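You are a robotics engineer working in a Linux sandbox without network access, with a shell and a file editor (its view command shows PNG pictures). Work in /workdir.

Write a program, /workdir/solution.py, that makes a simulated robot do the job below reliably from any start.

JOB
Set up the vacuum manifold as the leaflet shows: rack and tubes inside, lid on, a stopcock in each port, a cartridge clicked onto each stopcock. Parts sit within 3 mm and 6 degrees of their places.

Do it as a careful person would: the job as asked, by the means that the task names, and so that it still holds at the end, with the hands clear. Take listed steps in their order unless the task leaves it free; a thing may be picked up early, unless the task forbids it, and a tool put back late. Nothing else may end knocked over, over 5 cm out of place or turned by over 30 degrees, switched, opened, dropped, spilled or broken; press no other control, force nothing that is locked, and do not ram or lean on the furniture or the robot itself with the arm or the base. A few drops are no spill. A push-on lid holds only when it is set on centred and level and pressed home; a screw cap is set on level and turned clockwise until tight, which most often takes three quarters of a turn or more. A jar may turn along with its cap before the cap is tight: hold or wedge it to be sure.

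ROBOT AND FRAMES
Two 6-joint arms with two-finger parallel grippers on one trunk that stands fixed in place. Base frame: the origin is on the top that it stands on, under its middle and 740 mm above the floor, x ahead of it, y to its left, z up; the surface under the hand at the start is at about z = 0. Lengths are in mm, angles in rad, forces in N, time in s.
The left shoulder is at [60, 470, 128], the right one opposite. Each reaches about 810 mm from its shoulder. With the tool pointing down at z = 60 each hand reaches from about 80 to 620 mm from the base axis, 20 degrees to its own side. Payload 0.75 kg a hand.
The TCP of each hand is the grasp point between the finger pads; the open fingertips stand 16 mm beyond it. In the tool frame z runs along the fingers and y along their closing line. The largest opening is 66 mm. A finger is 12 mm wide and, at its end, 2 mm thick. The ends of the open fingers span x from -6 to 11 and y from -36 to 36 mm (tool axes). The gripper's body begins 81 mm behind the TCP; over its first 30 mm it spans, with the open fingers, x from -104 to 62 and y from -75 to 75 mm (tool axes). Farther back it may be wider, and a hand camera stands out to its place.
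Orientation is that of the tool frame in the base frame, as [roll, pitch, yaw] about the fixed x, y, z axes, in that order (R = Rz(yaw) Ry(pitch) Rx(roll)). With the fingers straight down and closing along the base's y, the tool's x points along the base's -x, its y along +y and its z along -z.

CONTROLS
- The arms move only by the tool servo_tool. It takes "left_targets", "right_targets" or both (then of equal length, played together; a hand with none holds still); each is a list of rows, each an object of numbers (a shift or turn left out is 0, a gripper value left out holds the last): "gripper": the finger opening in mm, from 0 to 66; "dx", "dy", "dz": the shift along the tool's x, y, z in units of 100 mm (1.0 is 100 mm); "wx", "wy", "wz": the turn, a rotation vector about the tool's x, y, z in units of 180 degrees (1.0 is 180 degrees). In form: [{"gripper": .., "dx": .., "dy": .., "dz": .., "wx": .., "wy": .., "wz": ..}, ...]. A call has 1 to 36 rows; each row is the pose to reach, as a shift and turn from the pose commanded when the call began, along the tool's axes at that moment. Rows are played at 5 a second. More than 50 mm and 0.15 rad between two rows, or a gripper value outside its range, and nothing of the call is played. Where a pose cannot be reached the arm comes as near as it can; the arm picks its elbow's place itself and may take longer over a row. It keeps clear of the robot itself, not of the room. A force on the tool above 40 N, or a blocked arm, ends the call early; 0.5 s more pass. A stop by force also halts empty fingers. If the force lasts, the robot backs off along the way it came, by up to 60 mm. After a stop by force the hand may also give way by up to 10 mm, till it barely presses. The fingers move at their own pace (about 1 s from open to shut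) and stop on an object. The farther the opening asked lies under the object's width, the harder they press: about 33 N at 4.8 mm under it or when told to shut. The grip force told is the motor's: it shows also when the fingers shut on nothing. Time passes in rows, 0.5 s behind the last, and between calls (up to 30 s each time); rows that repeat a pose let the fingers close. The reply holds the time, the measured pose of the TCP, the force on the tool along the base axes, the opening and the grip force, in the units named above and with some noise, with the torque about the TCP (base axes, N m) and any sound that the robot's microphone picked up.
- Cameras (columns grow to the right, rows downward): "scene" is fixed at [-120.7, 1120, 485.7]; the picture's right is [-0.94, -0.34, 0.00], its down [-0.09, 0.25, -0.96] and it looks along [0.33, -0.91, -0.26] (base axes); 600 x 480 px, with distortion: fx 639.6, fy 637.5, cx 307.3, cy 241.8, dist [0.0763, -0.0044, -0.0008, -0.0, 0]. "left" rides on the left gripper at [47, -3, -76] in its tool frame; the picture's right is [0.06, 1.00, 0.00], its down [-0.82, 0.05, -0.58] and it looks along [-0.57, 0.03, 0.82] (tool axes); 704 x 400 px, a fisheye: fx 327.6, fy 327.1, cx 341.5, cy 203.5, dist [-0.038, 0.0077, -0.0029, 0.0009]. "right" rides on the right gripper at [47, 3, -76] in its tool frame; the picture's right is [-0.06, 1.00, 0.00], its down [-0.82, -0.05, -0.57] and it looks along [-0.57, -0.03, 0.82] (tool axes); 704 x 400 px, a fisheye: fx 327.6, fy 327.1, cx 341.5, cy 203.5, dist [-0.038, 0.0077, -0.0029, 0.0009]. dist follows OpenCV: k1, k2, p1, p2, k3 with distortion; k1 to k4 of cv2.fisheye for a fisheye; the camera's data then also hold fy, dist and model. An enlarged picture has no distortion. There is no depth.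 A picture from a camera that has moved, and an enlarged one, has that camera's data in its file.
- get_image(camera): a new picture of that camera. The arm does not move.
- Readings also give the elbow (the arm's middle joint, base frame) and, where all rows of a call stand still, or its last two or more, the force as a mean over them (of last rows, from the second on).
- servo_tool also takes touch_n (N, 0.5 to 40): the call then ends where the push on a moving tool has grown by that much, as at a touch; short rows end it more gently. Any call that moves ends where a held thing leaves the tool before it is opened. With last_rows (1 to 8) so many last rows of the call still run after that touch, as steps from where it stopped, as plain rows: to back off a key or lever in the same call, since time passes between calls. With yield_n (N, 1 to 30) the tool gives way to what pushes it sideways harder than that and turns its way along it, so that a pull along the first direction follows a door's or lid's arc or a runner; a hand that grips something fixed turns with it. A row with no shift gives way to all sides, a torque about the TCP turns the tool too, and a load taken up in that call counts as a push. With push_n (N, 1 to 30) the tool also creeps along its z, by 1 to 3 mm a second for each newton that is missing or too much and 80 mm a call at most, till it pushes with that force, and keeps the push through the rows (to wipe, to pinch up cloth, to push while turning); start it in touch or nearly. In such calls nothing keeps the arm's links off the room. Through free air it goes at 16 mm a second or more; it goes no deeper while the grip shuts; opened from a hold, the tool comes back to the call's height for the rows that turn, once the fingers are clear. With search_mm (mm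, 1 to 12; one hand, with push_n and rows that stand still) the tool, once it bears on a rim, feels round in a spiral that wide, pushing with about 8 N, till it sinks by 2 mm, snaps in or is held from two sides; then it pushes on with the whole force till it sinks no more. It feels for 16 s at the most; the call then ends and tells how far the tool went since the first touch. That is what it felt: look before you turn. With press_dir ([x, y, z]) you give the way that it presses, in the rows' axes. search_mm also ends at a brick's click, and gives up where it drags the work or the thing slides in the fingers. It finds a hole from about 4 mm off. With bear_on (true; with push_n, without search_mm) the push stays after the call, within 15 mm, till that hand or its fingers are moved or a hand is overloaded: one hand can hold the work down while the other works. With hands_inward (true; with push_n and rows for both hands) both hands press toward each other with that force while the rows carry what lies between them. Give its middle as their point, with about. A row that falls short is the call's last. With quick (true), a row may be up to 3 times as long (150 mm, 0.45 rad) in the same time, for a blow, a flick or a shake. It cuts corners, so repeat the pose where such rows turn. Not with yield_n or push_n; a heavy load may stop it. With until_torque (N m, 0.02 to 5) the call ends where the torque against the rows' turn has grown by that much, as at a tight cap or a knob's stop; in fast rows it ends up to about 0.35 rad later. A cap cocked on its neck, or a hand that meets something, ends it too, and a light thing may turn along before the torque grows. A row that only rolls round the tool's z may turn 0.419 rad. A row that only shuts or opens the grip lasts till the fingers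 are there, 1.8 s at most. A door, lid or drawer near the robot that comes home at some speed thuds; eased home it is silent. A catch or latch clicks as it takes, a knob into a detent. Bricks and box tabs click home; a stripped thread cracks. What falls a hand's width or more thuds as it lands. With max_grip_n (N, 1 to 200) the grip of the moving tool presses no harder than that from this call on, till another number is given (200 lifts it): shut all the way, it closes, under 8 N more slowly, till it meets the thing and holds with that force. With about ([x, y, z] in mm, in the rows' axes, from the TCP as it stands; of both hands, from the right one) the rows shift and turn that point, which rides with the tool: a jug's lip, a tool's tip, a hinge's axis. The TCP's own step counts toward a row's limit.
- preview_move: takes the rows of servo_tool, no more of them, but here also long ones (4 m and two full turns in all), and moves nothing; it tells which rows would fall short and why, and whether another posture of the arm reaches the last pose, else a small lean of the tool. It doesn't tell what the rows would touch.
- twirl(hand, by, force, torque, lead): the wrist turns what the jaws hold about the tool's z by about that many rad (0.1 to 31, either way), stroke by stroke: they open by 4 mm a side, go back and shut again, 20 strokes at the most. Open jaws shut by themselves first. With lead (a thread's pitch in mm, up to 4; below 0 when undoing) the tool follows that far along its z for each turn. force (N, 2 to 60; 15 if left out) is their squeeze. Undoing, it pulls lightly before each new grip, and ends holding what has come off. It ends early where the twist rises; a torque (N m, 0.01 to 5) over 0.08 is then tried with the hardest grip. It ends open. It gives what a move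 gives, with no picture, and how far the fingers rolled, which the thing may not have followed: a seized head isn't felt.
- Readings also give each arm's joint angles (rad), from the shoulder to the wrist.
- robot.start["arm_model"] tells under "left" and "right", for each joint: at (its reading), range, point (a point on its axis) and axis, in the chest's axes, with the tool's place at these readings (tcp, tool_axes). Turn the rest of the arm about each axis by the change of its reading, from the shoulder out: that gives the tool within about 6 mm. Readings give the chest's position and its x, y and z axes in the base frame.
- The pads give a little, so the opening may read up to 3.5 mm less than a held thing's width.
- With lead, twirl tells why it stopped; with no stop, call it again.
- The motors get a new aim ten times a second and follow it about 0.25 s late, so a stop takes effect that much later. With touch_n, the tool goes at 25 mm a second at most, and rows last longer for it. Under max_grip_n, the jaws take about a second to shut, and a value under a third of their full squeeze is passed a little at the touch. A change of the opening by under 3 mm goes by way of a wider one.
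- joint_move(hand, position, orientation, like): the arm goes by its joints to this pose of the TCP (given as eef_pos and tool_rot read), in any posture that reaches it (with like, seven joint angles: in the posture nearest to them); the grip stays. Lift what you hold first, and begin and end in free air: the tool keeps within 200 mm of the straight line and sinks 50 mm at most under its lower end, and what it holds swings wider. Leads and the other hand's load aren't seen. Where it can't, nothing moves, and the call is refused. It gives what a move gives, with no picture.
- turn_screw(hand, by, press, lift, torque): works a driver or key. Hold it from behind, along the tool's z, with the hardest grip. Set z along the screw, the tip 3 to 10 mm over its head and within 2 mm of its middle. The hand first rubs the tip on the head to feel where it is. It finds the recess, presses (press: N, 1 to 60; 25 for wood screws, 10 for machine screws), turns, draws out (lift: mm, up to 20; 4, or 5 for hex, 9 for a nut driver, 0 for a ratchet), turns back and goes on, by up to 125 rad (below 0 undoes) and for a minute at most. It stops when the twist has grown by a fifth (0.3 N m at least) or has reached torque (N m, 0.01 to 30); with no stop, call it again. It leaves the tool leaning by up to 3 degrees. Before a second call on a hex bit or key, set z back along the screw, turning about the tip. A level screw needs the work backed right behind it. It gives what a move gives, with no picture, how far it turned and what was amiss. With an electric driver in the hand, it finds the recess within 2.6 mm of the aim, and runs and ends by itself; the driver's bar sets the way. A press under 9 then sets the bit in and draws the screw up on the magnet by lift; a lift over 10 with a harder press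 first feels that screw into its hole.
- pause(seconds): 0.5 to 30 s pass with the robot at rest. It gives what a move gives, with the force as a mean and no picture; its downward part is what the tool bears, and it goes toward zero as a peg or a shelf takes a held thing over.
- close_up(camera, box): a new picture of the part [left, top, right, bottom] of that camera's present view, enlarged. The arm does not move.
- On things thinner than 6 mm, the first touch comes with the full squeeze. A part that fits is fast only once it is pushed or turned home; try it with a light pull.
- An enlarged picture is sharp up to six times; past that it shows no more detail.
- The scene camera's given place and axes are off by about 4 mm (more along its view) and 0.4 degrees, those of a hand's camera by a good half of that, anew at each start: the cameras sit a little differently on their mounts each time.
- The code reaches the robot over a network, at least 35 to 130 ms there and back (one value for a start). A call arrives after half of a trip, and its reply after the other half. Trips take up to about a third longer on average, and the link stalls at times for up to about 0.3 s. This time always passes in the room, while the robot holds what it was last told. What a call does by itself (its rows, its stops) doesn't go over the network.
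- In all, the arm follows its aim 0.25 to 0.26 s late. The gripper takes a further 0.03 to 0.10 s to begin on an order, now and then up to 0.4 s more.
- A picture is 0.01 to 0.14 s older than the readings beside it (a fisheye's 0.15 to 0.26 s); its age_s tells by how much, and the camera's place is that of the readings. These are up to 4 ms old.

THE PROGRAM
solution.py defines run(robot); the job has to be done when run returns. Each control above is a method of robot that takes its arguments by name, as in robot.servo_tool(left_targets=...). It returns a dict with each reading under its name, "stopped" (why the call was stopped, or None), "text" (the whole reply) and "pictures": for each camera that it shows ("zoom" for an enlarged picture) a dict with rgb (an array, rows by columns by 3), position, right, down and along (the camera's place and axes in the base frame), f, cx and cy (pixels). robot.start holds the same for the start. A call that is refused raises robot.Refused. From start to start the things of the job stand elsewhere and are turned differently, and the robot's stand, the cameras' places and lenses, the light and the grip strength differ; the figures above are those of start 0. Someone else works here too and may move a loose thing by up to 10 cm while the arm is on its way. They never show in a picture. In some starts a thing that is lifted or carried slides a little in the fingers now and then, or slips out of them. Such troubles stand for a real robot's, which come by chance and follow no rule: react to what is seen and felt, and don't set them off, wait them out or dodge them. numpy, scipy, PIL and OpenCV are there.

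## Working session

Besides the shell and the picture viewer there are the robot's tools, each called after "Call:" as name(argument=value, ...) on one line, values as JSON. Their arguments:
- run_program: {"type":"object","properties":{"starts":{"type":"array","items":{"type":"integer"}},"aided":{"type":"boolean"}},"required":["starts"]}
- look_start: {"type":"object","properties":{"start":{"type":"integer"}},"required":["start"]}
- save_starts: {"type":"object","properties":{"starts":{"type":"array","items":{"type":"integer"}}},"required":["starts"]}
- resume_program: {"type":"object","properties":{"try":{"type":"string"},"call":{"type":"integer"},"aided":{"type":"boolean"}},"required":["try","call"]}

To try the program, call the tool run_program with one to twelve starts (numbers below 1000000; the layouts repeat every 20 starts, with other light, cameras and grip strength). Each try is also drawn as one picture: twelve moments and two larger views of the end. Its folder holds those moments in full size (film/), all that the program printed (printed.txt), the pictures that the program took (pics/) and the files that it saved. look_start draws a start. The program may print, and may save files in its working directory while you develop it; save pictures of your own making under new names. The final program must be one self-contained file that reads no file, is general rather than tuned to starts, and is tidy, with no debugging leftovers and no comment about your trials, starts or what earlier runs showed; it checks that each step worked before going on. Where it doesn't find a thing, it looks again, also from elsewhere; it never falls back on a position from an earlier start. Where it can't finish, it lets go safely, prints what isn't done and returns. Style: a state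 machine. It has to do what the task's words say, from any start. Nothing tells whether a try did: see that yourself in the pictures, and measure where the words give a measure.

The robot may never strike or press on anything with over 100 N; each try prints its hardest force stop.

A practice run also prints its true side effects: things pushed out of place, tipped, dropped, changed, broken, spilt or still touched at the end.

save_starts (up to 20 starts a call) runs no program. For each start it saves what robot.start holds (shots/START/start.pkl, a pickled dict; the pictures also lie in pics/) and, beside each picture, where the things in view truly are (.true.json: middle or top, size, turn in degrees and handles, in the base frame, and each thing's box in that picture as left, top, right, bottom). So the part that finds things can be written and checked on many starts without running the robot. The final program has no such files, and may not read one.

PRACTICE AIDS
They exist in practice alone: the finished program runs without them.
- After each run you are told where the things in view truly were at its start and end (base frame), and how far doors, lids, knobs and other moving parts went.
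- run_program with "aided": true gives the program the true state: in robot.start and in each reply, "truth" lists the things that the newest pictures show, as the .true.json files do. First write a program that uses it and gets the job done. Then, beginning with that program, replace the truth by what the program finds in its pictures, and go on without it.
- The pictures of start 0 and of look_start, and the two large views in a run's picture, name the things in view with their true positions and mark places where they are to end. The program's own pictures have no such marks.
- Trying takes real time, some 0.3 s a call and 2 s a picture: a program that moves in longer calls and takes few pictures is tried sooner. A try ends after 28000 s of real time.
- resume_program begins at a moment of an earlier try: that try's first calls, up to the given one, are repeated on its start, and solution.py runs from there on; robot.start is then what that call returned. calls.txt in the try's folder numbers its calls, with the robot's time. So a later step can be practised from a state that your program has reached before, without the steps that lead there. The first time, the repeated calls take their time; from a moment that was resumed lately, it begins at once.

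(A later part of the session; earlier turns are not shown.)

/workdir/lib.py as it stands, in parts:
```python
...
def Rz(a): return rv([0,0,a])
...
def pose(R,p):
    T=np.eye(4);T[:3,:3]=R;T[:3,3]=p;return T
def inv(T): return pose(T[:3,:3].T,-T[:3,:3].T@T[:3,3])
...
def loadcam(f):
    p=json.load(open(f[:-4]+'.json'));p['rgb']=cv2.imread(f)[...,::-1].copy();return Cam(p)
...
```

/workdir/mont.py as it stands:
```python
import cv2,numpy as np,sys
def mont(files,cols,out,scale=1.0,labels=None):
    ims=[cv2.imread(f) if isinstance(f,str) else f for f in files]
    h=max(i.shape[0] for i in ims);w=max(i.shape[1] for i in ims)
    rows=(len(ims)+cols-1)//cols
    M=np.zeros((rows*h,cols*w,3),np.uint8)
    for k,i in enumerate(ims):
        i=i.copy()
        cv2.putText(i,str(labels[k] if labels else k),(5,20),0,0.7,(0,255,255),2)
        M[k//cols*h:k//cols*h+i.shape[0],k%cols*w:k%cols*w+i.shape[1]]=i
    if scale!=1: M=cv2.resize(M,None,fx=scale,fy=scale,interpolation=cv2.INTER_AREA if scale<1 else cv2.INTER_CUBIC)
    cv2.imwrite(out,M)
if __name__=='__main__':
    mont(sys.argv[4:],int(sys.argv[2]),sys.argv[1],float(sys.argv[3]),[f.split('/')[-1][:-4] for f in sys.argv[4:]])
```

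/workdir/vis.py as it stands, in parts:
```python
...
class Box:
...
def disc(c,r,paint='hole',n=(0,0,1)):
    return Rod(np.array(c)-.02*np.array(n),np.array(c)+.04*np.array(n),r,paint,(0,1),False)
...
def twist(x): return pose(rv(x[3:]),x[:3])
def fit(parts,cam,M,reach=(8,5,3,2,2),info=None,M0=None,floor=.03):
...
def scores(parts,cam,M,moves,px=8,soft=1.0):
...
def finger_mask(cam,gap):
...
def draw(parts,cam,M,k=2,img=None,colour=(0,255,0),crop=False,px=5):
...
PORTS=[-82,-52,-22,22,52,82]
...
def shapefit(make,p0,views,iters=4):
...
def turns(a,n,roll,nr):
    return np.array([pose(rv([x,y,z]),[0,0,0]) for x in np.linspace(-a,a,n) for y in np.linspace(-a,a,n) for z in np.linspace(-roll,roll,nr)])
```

View /workdir/v/a.png

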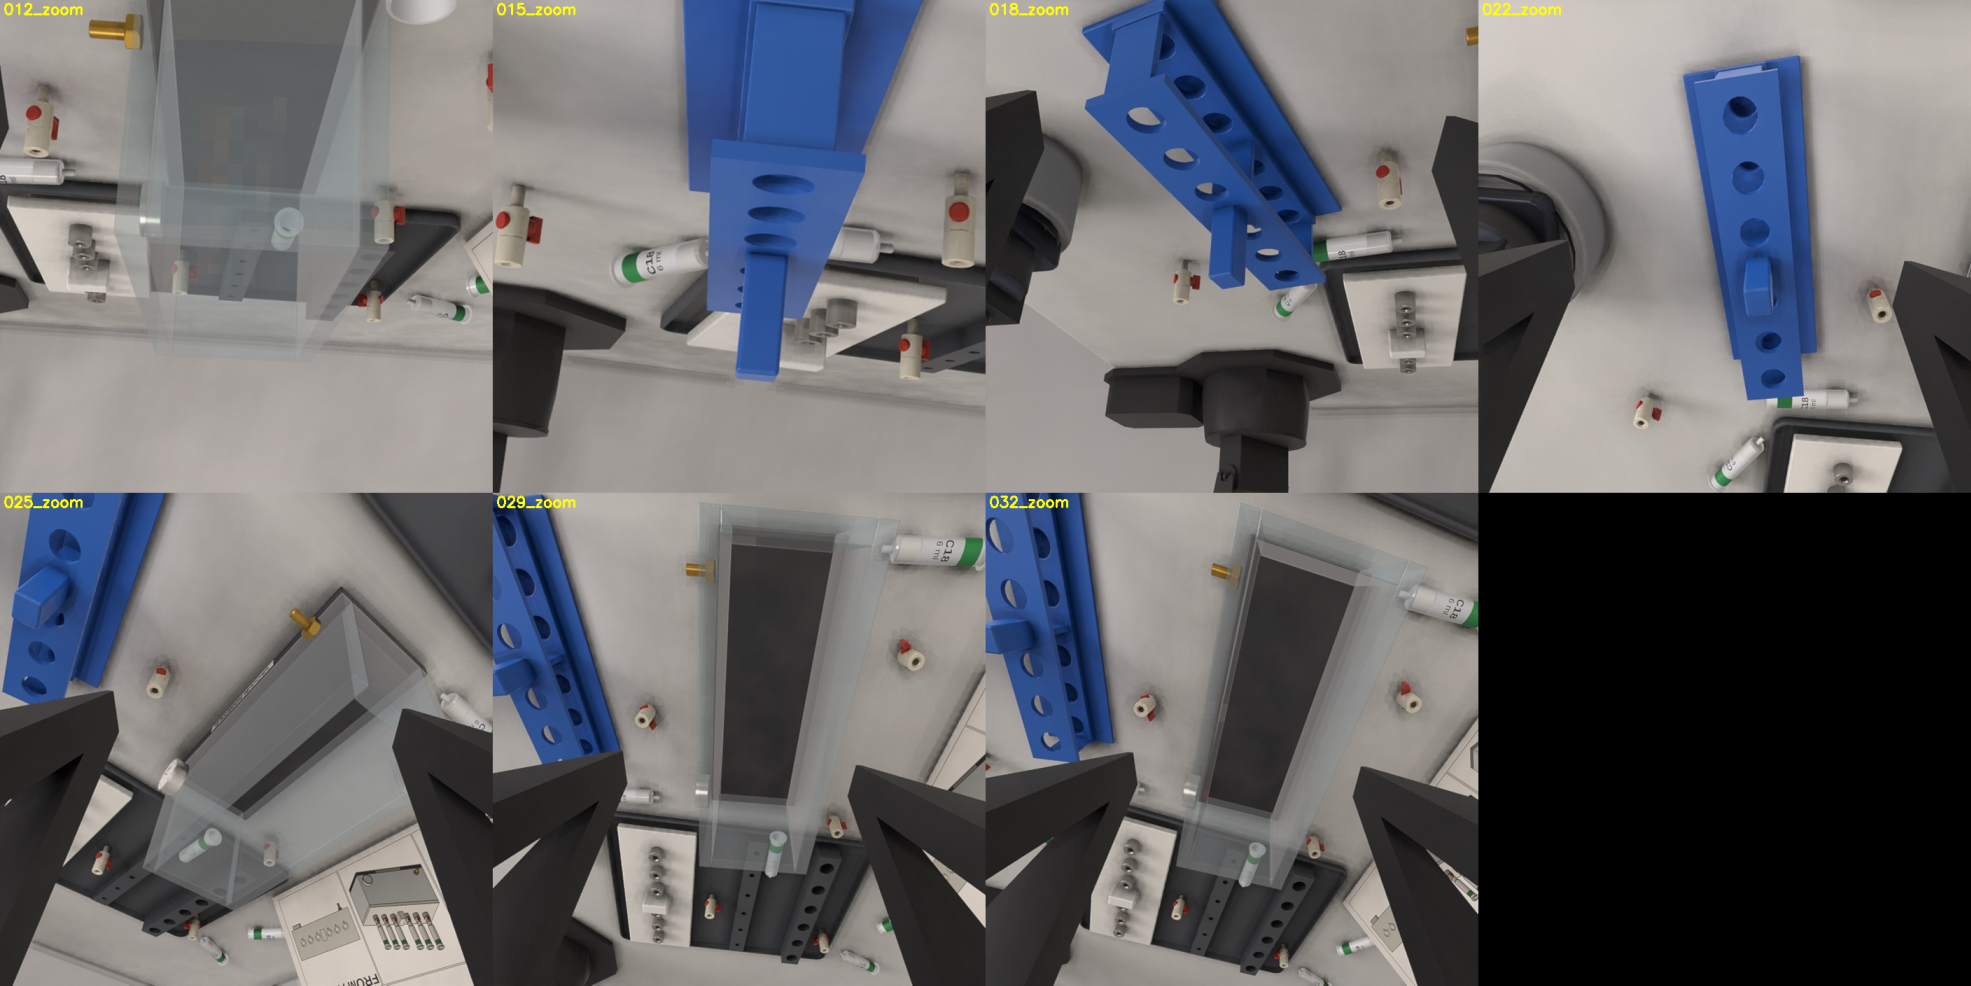

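```bash
cd /workdir; cat > an4.py <<'E'
from vis import *
from mont import mont
R='runs/007_start1/pics/'
def rack(zb=3,zt0=54,zt1=58,xt=99,yt=18,tx=9,ty=6,rh=9,zm=18,yw=12,xw=99):
    return [Box([-99,-33,0],[99,33,zb],'blue'),Box([-xt,-yt,zt0],[xt,yt,zt1],'blue'),Box([-tx,-ty,zt1],[tx,ty,96],'blue'),Box([-xt,-yt,zm-4],[xt,yt,zm],'blue'),Box([-xw,-yw,zb],[-xw+4,yw,zt0],'blue'),Box([xw-4,-yw,zb],[xw,yw,zt0],'blue')]+[disc([x,0,z],rh,'blue') for x in PORTS for z in (zt1,zm)]
def grid3(parts,c,M,a=.1):
    mv=turns(a,25,.08,5);s=scores(parts,c,M,mv,soft=4,px=20);return mv[s.argmax()]@M
def tank(zb=8,wi=36,li=102,zt=121):
    return [Box([-112,-46,0],[112,46,zb],'dark'),Box([-112,-46,zb],[112,46,zt],'glass'),Box([-li,-wi,zb],[li,wi,zt],'glass')]
if __name__=='__main__':
  V=[];T=pose(Rz(np.radians(-78)),[155,2,0])
  for f in ('015','018','022'):
    c=loadcam(R+f+'_zoom.png');c.hand='left';finger_mask(c,66);M=grid3(rack(),c,inv(c.T)@T,.04);M=fit(rack(),c,M,(14,10,6,3),np.diag(1/np.array([3,3,3,.02,.02,.02])**2))[0];V.append([c,M])
  c=loadcam(R+'001_zoom.png') if 0 else None
  p,sd=shapefit(rack,[3,54,58,99,18,9,6,9,18,12,99],V,8);print(p,sd)
  ims=[draw(rack(*p),c,M,1.2,px=6) for c,M in V]
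  V=[];T=pose(Rz(np.radians(-87)),[334,-5,0])
  for f in ('012','025','029'):
    c=loadcam(R+f+'_zoom.png');c.hand='left';finger_mask(c,66);M=grid3(tank(),c,inv(c.T)@T,.04);M=fit(tank(),c,M,(14,10,6,3),np.diag(1/np.array([3,3,3,.02,.02,.02])**2),floor=.01)[0];V.append([c,M])
  mont(ims+[draw(tank(),c,M,1.2,px=8) for c,M in V],3,'v/a.png',.8)
E
python3 an4.py
```

```text
[ 1.24 52.79 55.86 98.75 18.15  7.9   6.03  9.2  15.89 11.71 98.82] [0.16 0.1  0.08 0.09 0.03 0.23 0.05 0.08 0.09 0.05 0.09]
```

View /workdir/v/a.png

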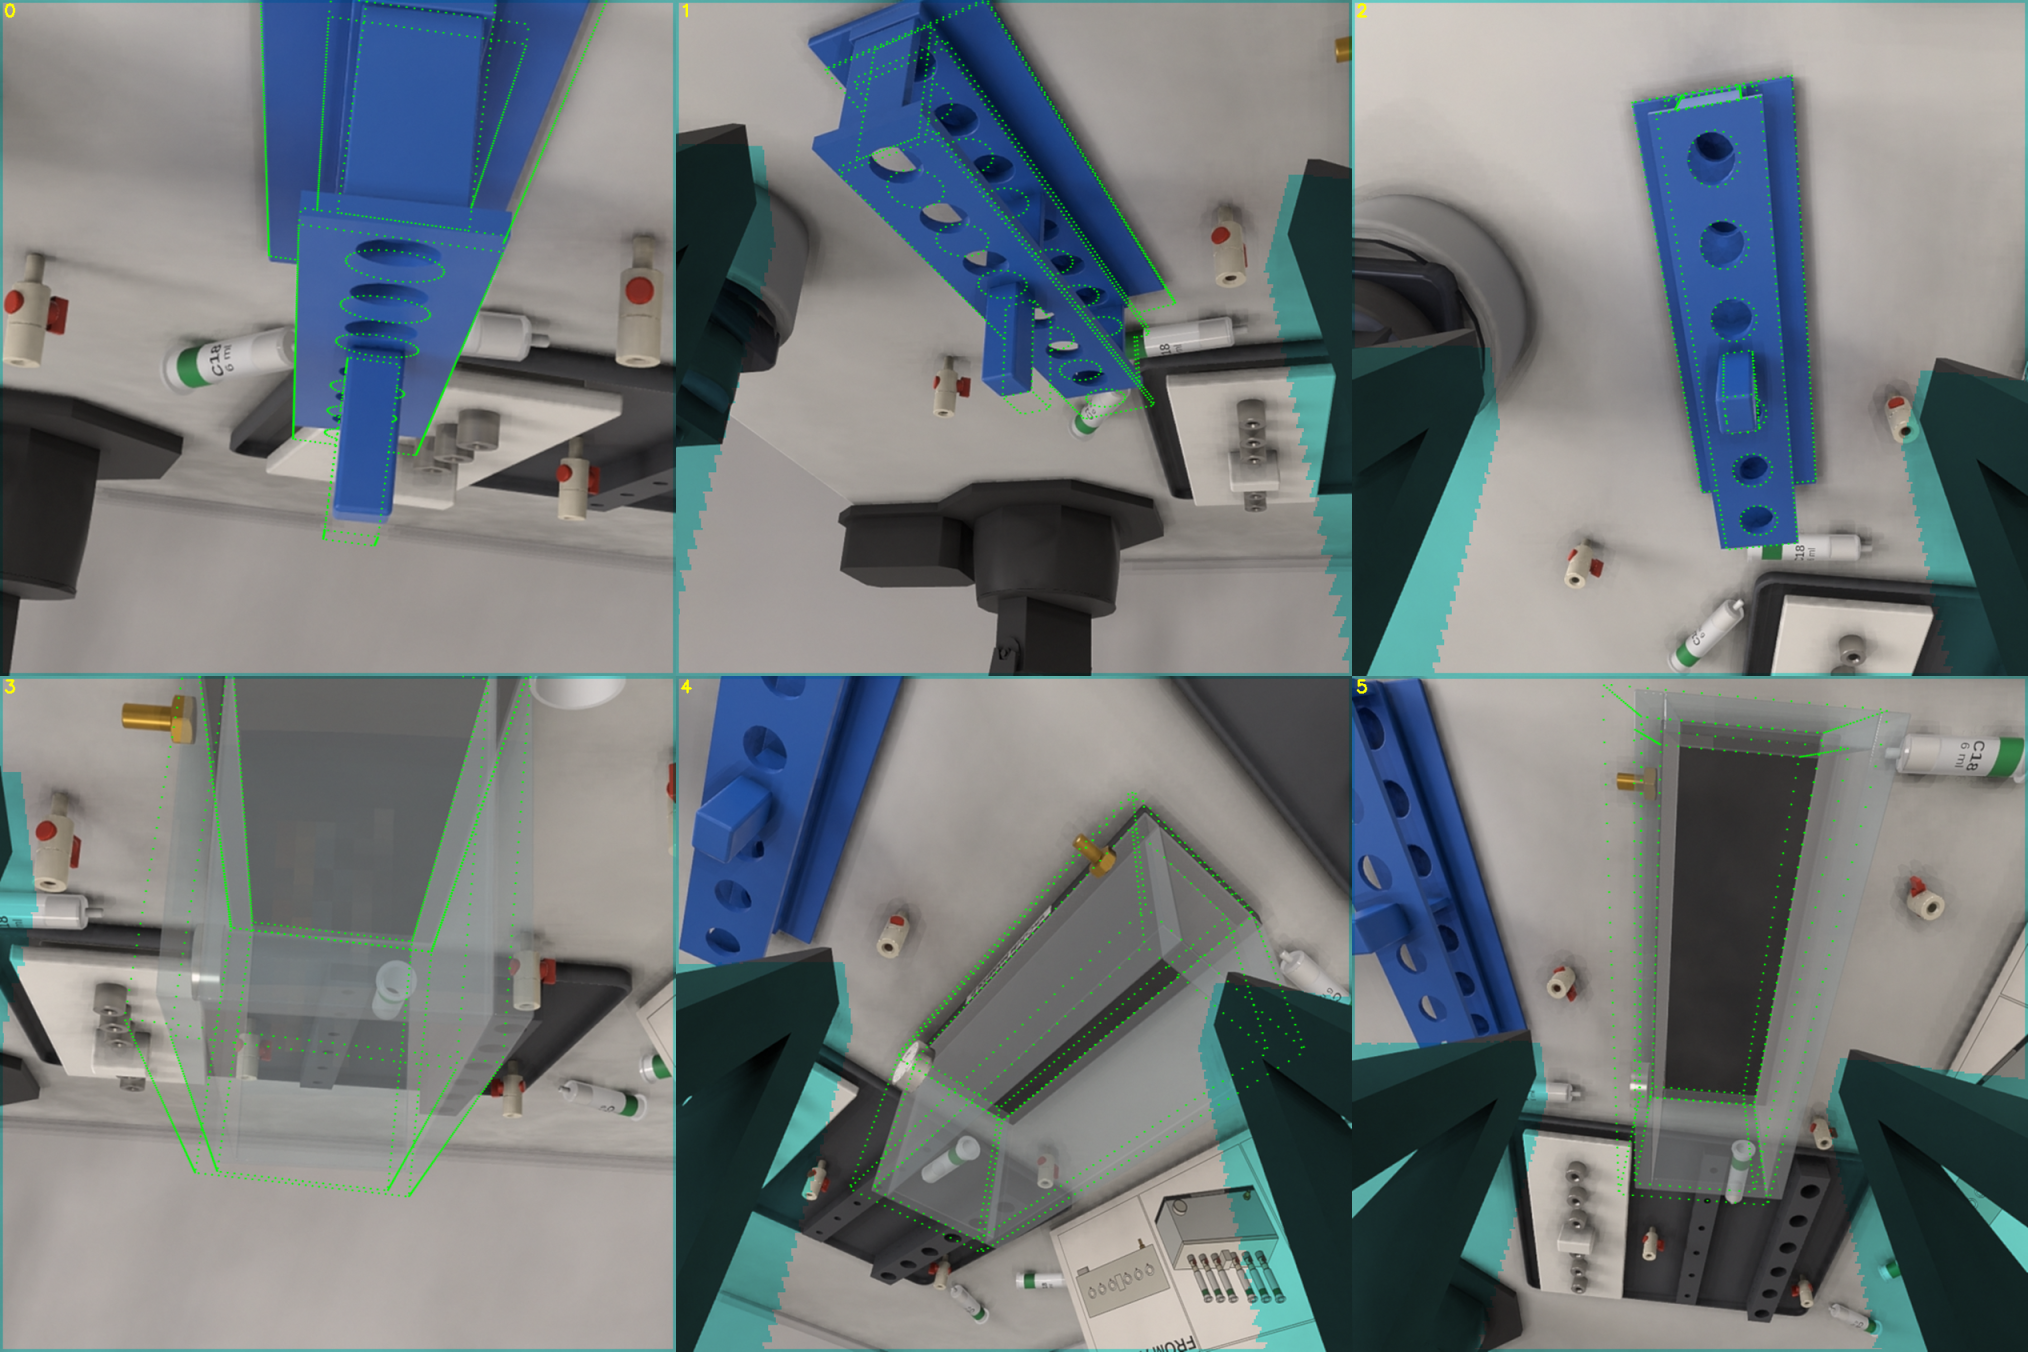

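```bash
cd /workdir; cat >> vis.py <<'E'
def multifit(parts,c,M,sp=6,sr=.04,n=6000,top=10,floor=.02,soft=3):
    rng=np.random.default_rng(0);best=None
    mv=np.array([twist(np.r_[rng.normal(0,sp,3),rng.normal(0,sr,3)*[.7,.7,1]]) for _ in range(n)])
    s=scores(parts,c,M,mv,soft=soft,px=22);info=np.diag(1/np.array([20,20,20,.05,.05,.05])**2)
    for i in np.argsort(-s)[:top]:
        A=fit(parts,c,mv[i]@M,(16,10,6,3,2),info,floor=floor)[0];q=scores(parts,c,A,np.eye(4)[None],px=5,soft=1)[0]
        if best is None or q>best[0]: best=q,A
    return best[1]
E
cat > an4.py <<'E'
from vis import *
from mont import mont
R='runs/007_start1/pics/'
def rack(zb=3,zt0=52,zt1=56,xt=99,yt=18,tx=9,ty=6,rh=9,zm=16,yw=12,xw=99):
    return [Box([-99,-33,0],[99,33,zb],'blue'),Box([-xt,-yt,zt0],[xt,yt,zt1],'blue'),Box([-tx,-ty,zt1],[tx,ty,96],'blue'),Box([-xt,-yt,zm-4],[xt,yt,zm],'blue'),Box([-xw,-yw,zb],[-xw+4,yw,zt0],'blue'),Box([xw-4,-yw,zb],[xw,yw,zt0],'blue')]+[disc([x,0,z],rh,'blue') for x in PORTS for z in (zt1,zm)]
def tank(zb=8,wi=36,li=102,zt=121,W=46,L=112):
    return [Box([-L,-W,0],[L,W,zb],'dark'),Box([-L,-W,zb],[L,W,zt],'glass'),Box([-li,-wi,zb],[li,wi,zt],'glass')]
if __name__=='__main__':
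  V=[];T=pose(Rz(np.radians(-78)),[155,2,0])
  for f in ('015','018','022'):
    c=loadcam(R+f+'_zoom.png');c.hand='left';finger_mask(c,66);V.append([c,multifit(rack(),c,inv(c.T)@T,5,.02)])
  p,sd=shapefit(rack,[3,52,56,99,18,9,6,9,16,12,99],V,8);print(p,sd)
  ims=[draw(rack(*p),c,M,1.2,px=6) for c,M in V]
  V=[];T=pose(Rz(np.radians(-87)),[334,-5,0])@pose(np.eye(3),[0,10,0])
  for f in ('012','025','029','032'):
    c=loadcam(R+f+'_zoom.png');c.hand='left';finger_mask(c,66);V.append([c,multifit(tank(),c,inv(c.T)@T,5,.02,floor=.01)])
  p,sd=shapefit(tank,[8,36,102,121,46],V,8);print(p,sd)
  mont(ims+[draw(tank(*p),c,M,1.2,px=8) for c,M in V[:3]],3,'v/a.png',.8)
E
python3 an4.py
```

```text
[ 1.09 51.24 54.42 98.51 17.99  8.22  6.3   8.43 15.57 12.06 97.54] [0.07 0.1  0.07 0.09 0.02 0.13 0.05 0.04 0.11 0.05 0.1 ]
[  9.99  36.25 102.08 122.46  45.65] [0.13 0.03 0.08 0.16 0.03]
```

View /workdir/v/a.png

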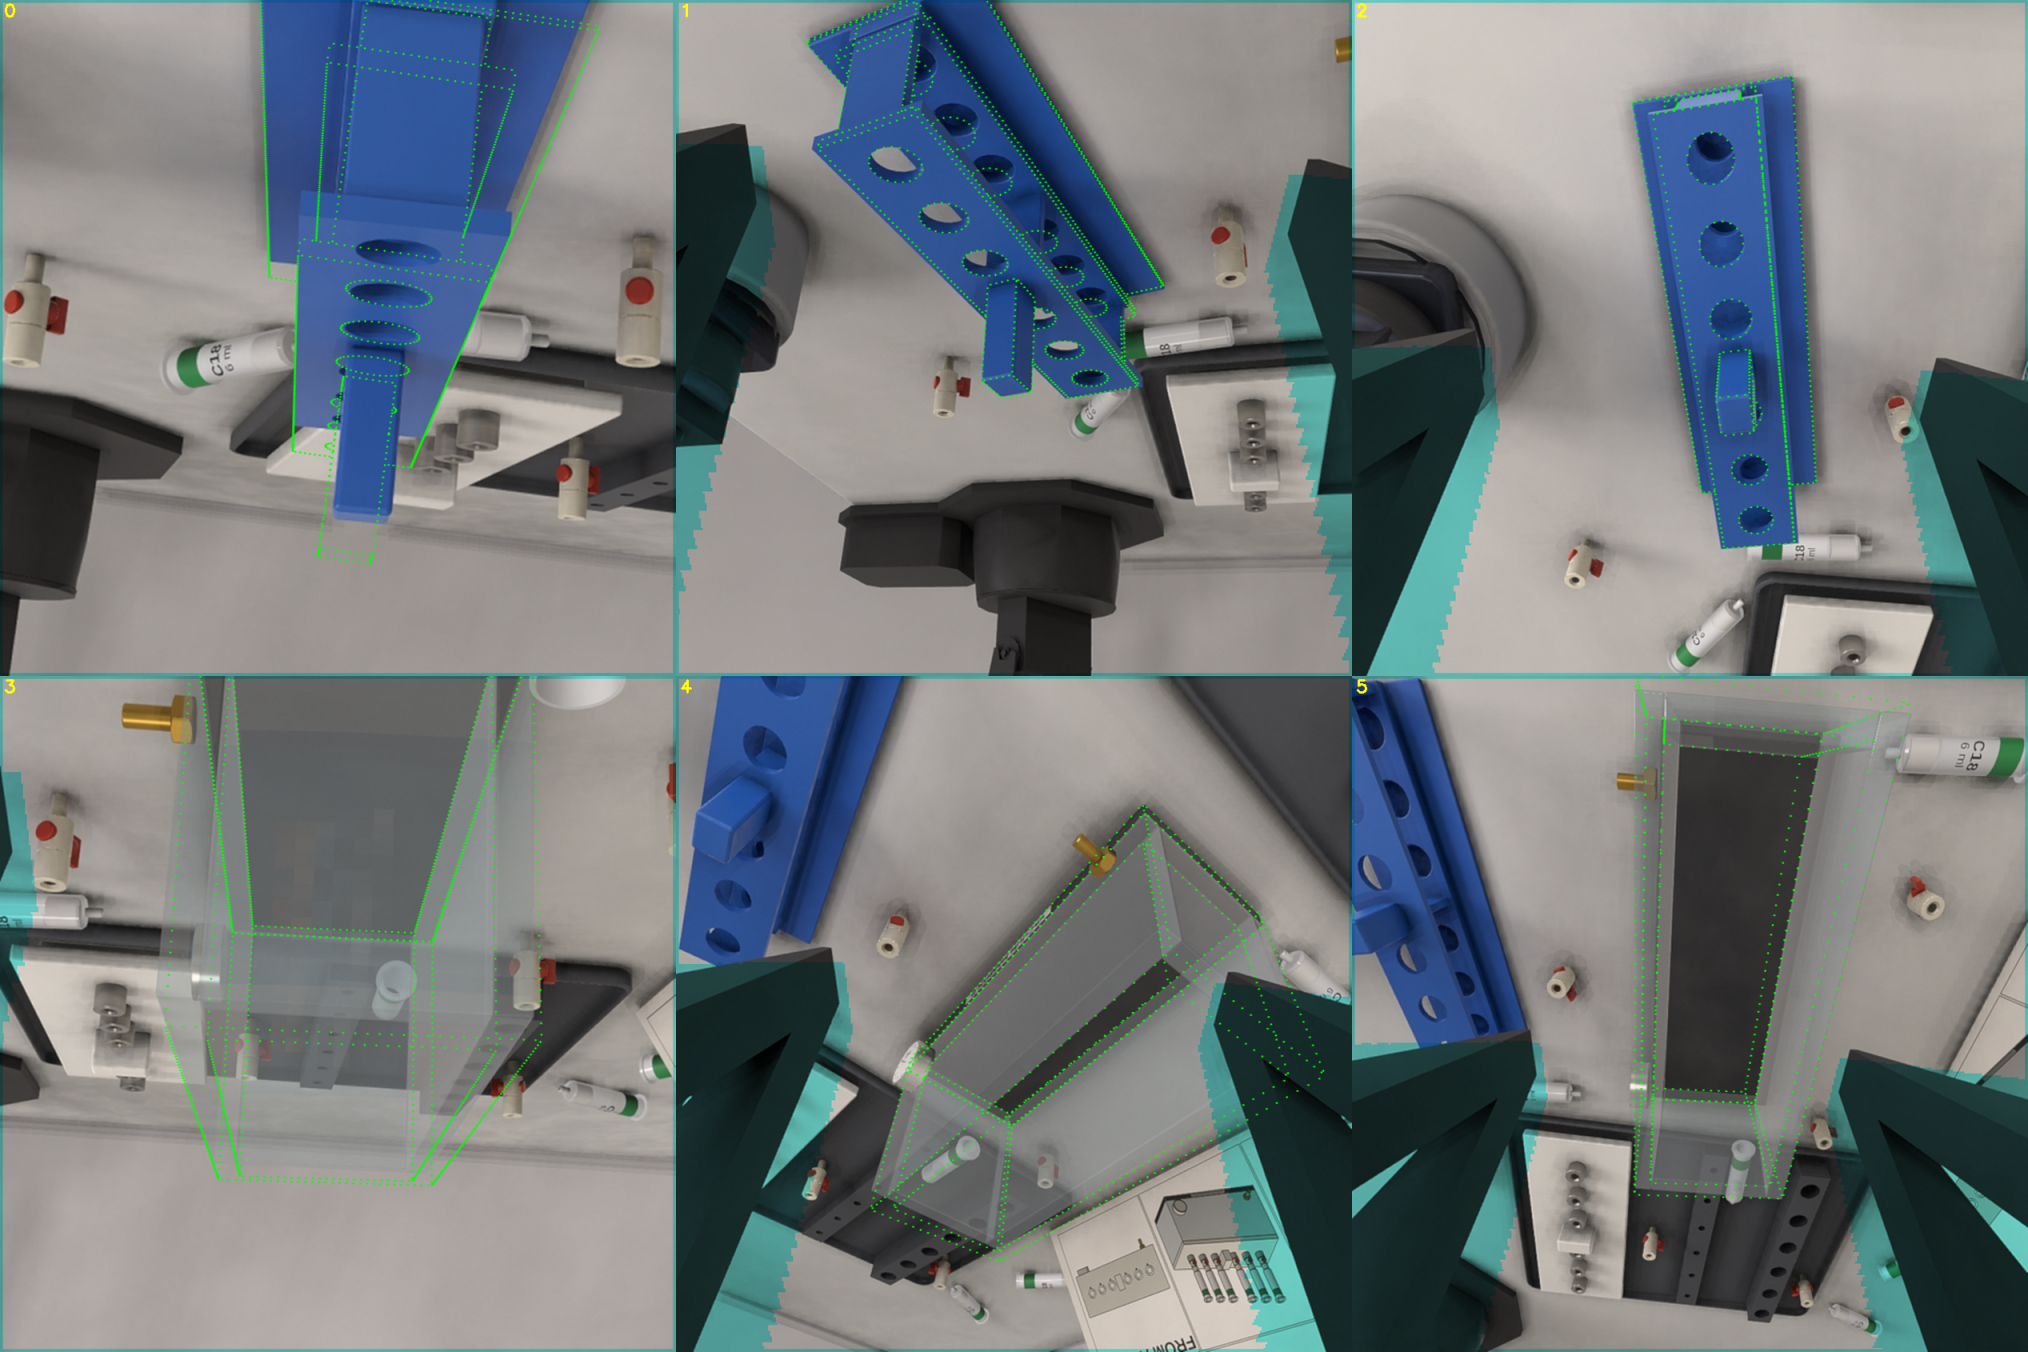

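```bash
cd /workdir && ls && wc -l *.py && cat lib.py
```

```text
__pycache__
alltrue.py
an1.py
an2.py
an3.py
an4.py
calib1.pkl
lib.py
meas.py
mont.py
pics
runs
shots
solution.py
start0
v
vis.py
   16 alltrue.py
   28 an1.py
   16 an2.py
   27 an3.py
   18 an4.py
  119 lib.py
   23 meas.py
   14 mont.py
   33 solution.py
  198 vis.py
  492 total
import numpy as np, cv2, pickle, json, time
from scipy.spatial.transform import Rotation as Ro
np.set_printoptions(precision=2,suppress=True,linewidth=200)
def unit(v):
    v=np.asarray(v,float); return v/np.linalg.norm(v,axis=-1,keepdims=True)
def rv(v): return Ro.from_rotvec(v).as_matrix()
def logR(R): return Ro.from_matrix(R).as_rotvec()
def Rz(a): return rv([0,0,a])
def Ry(a): return rv([0,a,0])
def Rx(a): return rv([a,0,0])
def pose(R,p):
    T=np.eye(4);T[:3,:3]=R;T[:3,3]=p;return T
def inv(T): return pose(T[:3,:3].T,-T[:3,:3].T@T[:3,3])
def xf(T,P): return np.asarray(P,float)@T[:3,:3].T+T[:3,3]
def down(yaw=0,tilt=0):
    "yaw: heading of the hand (its -x), tilt>0: fingers point forward"
    return Rz(yaw)@Ry(-tilt)@np.diag([-1.,1,-1])
SH={'left':np.array([60,470,128.]),'right':np.array([60,-470,128.])}
UP,FORE,HAND,OFF=305.94,300.,199.7,0.1974
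def rdpose(r,h): return pose(Ro.from_euler('xyz',r[h+'_tool_rot']).as_matrix(),r[h+'_eef_pos'])
def rdq(r,h): return np.array(r[h+'_joint angles'])[[0,1,3,4,5,6]]
class Cam:
    def __init__(s,p):
        s.T=pose(Ro.from_matrix(np.c_[p['right'],p['down'],p['along']]).as_matrix(),p['position'])
        s.f=np.array([p['f'],p.get('fy',p['f'])]);s.c=np.array([p['cx'],p['cy']]);s.model=p.get('model');s.k=p.get('dist');s.rgb=p.get('rgb')
    def projc(s,q):
        if s.model=='fisheye':
            r=np.hypot(q[...,0],q[...,1])+1e-9;th=np.arctan2(r,q[...,2]);k=s.k
            td=th*(1+k[0]*th**2+k[1]*th**4+k[2]*th**6+k[3]*th**8)
            return q[...,:2]*(td/r)[...,None]*s.f+s.c
        u=q[...,:2]/q[...,2:]
        if s.model=='radial':
            k=s.k;x,y=u[...,0],u[...,1];r2=x*x+y*y;g=1+k[0]*r2+k[1]*r2**2+k[4]*r2**3
            u=np.stack([x*g+2*k[2]*x*y+k[3]*(r2+2*x*x),y*g+k[2]*(r2+2*y*y)+2*k[3]*x*y],-1)
        return u*s.f+s.c
    def proj(s,P): return s.projc(xf(inv(s.T),P))
    def rayc(s,uv):
        u=(np.asarray(uv,float)-s.c)/s.f
        if s.model=='fisheye':
            td=np.linalg.norm(u,axis=-1)+1e-9;th=td.copy();k=s.k
            for _ in range(8): th=td/(1+k[0]*th**2+k[1]*th**4+k[2]*th**6+k[3]*th**8)
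            return np.concatenate([u*(np.sin(th)/td)[...,None],np.cos(th)[...,None]],-1)
        if s.model=='radial':
            v=u.copy()
            for _ in range(8): v=v+u-(s.projc(np.concatenate([v,np.ones_like(v[...,:1])],-1))-s.c)/s.f
            u=v
        return unit(np.concatenate([u,np.ones_like(u[...,:1])],-1))
    def ray(s,uv): return s.rayc(uv)@s.T[:3,:3].T
    def onz(s,uv,z):
        d=s.ray(uv);return s.T[:3,3]+d*((z-s.T[2,3])/d[...,2:])
def loadcam(f):
    p=json.load(open(f[:-4]+'.json'));p['rgb']=cv2.imread(f)[...,::-1].copy();return Cam(p)
class Dev:
    def __init__(s,robot):
        s.r=robot;s.last=robot.start;s.cmd={h:rdpose(robot.start,h) for h in SH};s.log=[];s.n=0
    def rec(s,r,**k):
        if 'left_eef_pos' in r: s.last=r
        s.n+=1
        d={a:b for a,b in r.items() if a!='pictures'};d.update(k);d['n']=s.n;d['cmd']={h:s.cmd[h].copy() for h in SH};s.log.append(d);return r
    def meas(s,h): return rdpose(s.last,h)
    def go(s,h,T,step=40,grip=None,hold=0,**kw):
        A=s.cmd[h];D=inv(A)@T;w=logR(D[:3,:3])
        n=int(max(np.linalg.norm(D[:3,3])/step,np.linalg.norm(w)/0.13))+1
        ts=list(np.arange(1,n+1)/n)+[1]*hold
        rows=[dict(zip(('dx','dy','dz','wx','wy','wz'),map(float,np.r_[D[:3,3]*t/100,w*t/np.pi]))) for t in ts]
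        if grip is not None: rows[0]['gripper']=grip
        r=s.r.servo_tool(**{h+'_targets':rows},**kw);s.cmd[h]=T.copy()
        if r['stopped']:
            print('STOP',r['stopped']);s.cmd[h]=rdpose(r,h)
        return s.rec(r,hand=h)
    def img(s,c):
        r=s.rec(s.r.get_image(camera=c),cam=c);return Cam(r['pictures'][c])
    def zoom(s,c,box):
        r=s.rec(s.r.close_up(camera=c,box=[int(b) for b in box]),cam=c,box=box);return Cam(r['pictures']['zoom'])
    def save(s): pickle.dump(s.log,open('log.pkl','wb'))
def fk(h,q,full=False):
    s=1 if h=='right' else -1
    A=Rz(s*q[0]);el=SH[h]+A@np.array([np.sin(q[1]+OFF),0,np.cos(q[1]+OFF)])*UP
    F=A@Ry(q[1]+q[2]);wr=el+F[:,2]*FORE
    R=F@Rz(q[3])@Ry(q[4])@Rz(s*q[5])
    T=pose(R,wr+R[:,2]*HAND)
    return (T,el,wr) if full else T
LO=np.array([-3.05,-1.81,0.035,-3.05,-1.83,-3.05]);HI=np.array([3.05,1.22,3.1,3.05,2.199,3.05])
def ik(h,T):
    s=1 if h=='right' else -1
    w=T[:3,3]-T[:3,2]*HAND-SH[h];az=np.arctan2(w[1],w[0]);L=np.linalg.norm(w)
    c=(L*L-UP*UP-FORE*FORE)/(2*UP*FORE)
    if abs(c)>1: return None
    b=np.arccos(c);a=np.arctan2(np.hypot(w[0],w[1]),w[2])-np.arctan2(FORE*np.sin(b),UP+FORE*np.cos(b))
    q1=a-OFF;q2=b+OFF
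    M=(Rz(az)@Ry(q1+q2)).T@T[:3,:3]
    q=np.array([s*az,q1,q2,np.arctan2(M[1,2],M[0,2]),np.arccos(np.clip(M[2,2],-1,1)),s*np.arctan2(M[2,1],-M[2,0])])
    return q if (q>=LO).all() and (q<=HI).all() else None
CAMP=np.array([47,0,-76.])
def view(target,dist,yaw,tilt,off=0.25):
    "tool pose whose camera sees target at dist, off rad above the picture's middle"
    R=down(yaw,tilt);a=0.61-off
    return pose(R,np.array(target)-R@(CAMP+dist*np.array([-np.sin(a),0,np.cos(a)])))

def zoomat(d,c,P,half,cam=None):
    cam=cam or Cam(d.r.start['pictures'][c])
    if c!='scene' and cam is None: raise ValueError
    u=cam.proj(P);s=max(half*cam.f[0]/np.linalg.norm(P-cam.T[:3,3]),30)
    H,W=cam.rgb.shape[:2]
    return d.zoom(c,[max(u[0]-s,0),max(u[1]-s,0),min(u[0]+s,W),min(u[1]+s,H)])
MOUNT={'left':pose(rv([-.4900,-.4625,1.4600]),[47,-2.8,-75.7]),'right':pose(rv([-.4692,-.4982,1.5744]),[47,2.8,-75.3])}
def chain(h,q):
    "joint points (6,3), axes (6,3), tool pose"
    s=1 if h=='right' else -1
    A=Rz(s*q[0]);el=SH[h]+A@np.array([np.sin(q[1]+OFF),0,np.cos(q[1]+OFF)])*UP
    F=A@Ry(q[1]+q[2]);wr=el+F[:,2]*FORE;G=F@Rz(q[3]);R=G@Ry(q[4])@Rz(s*q[5])
    return np.array([SH[h],SH[h],el,wr,wr,wr]),np.array([[0,0,s],A[:,1],A[:,1],F[:,2],G[:,1],s*R[:,2]]),pose(R,wr+R[:,2]*HAND)
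def jac(h,q):
    O,A,T=chain(h,q);return np.c_[np.cross(A,T[:3,3]-O),A].T
def gravity(h,q):
    O,A,T=chain(h,q);t=np.zeros(6)
    for m,p,n in((.8,O[1]*.35+O[2]*.65,2),(.8,O[2]*.4+O[3]*.6,3),(.9,xf(T,[-8,0,-125]),6)):
        t[:n]+=(np.cross(p-O[:n],[0,0,-9.81*m])*A[:n]).sum(1)/1000
    return t
```

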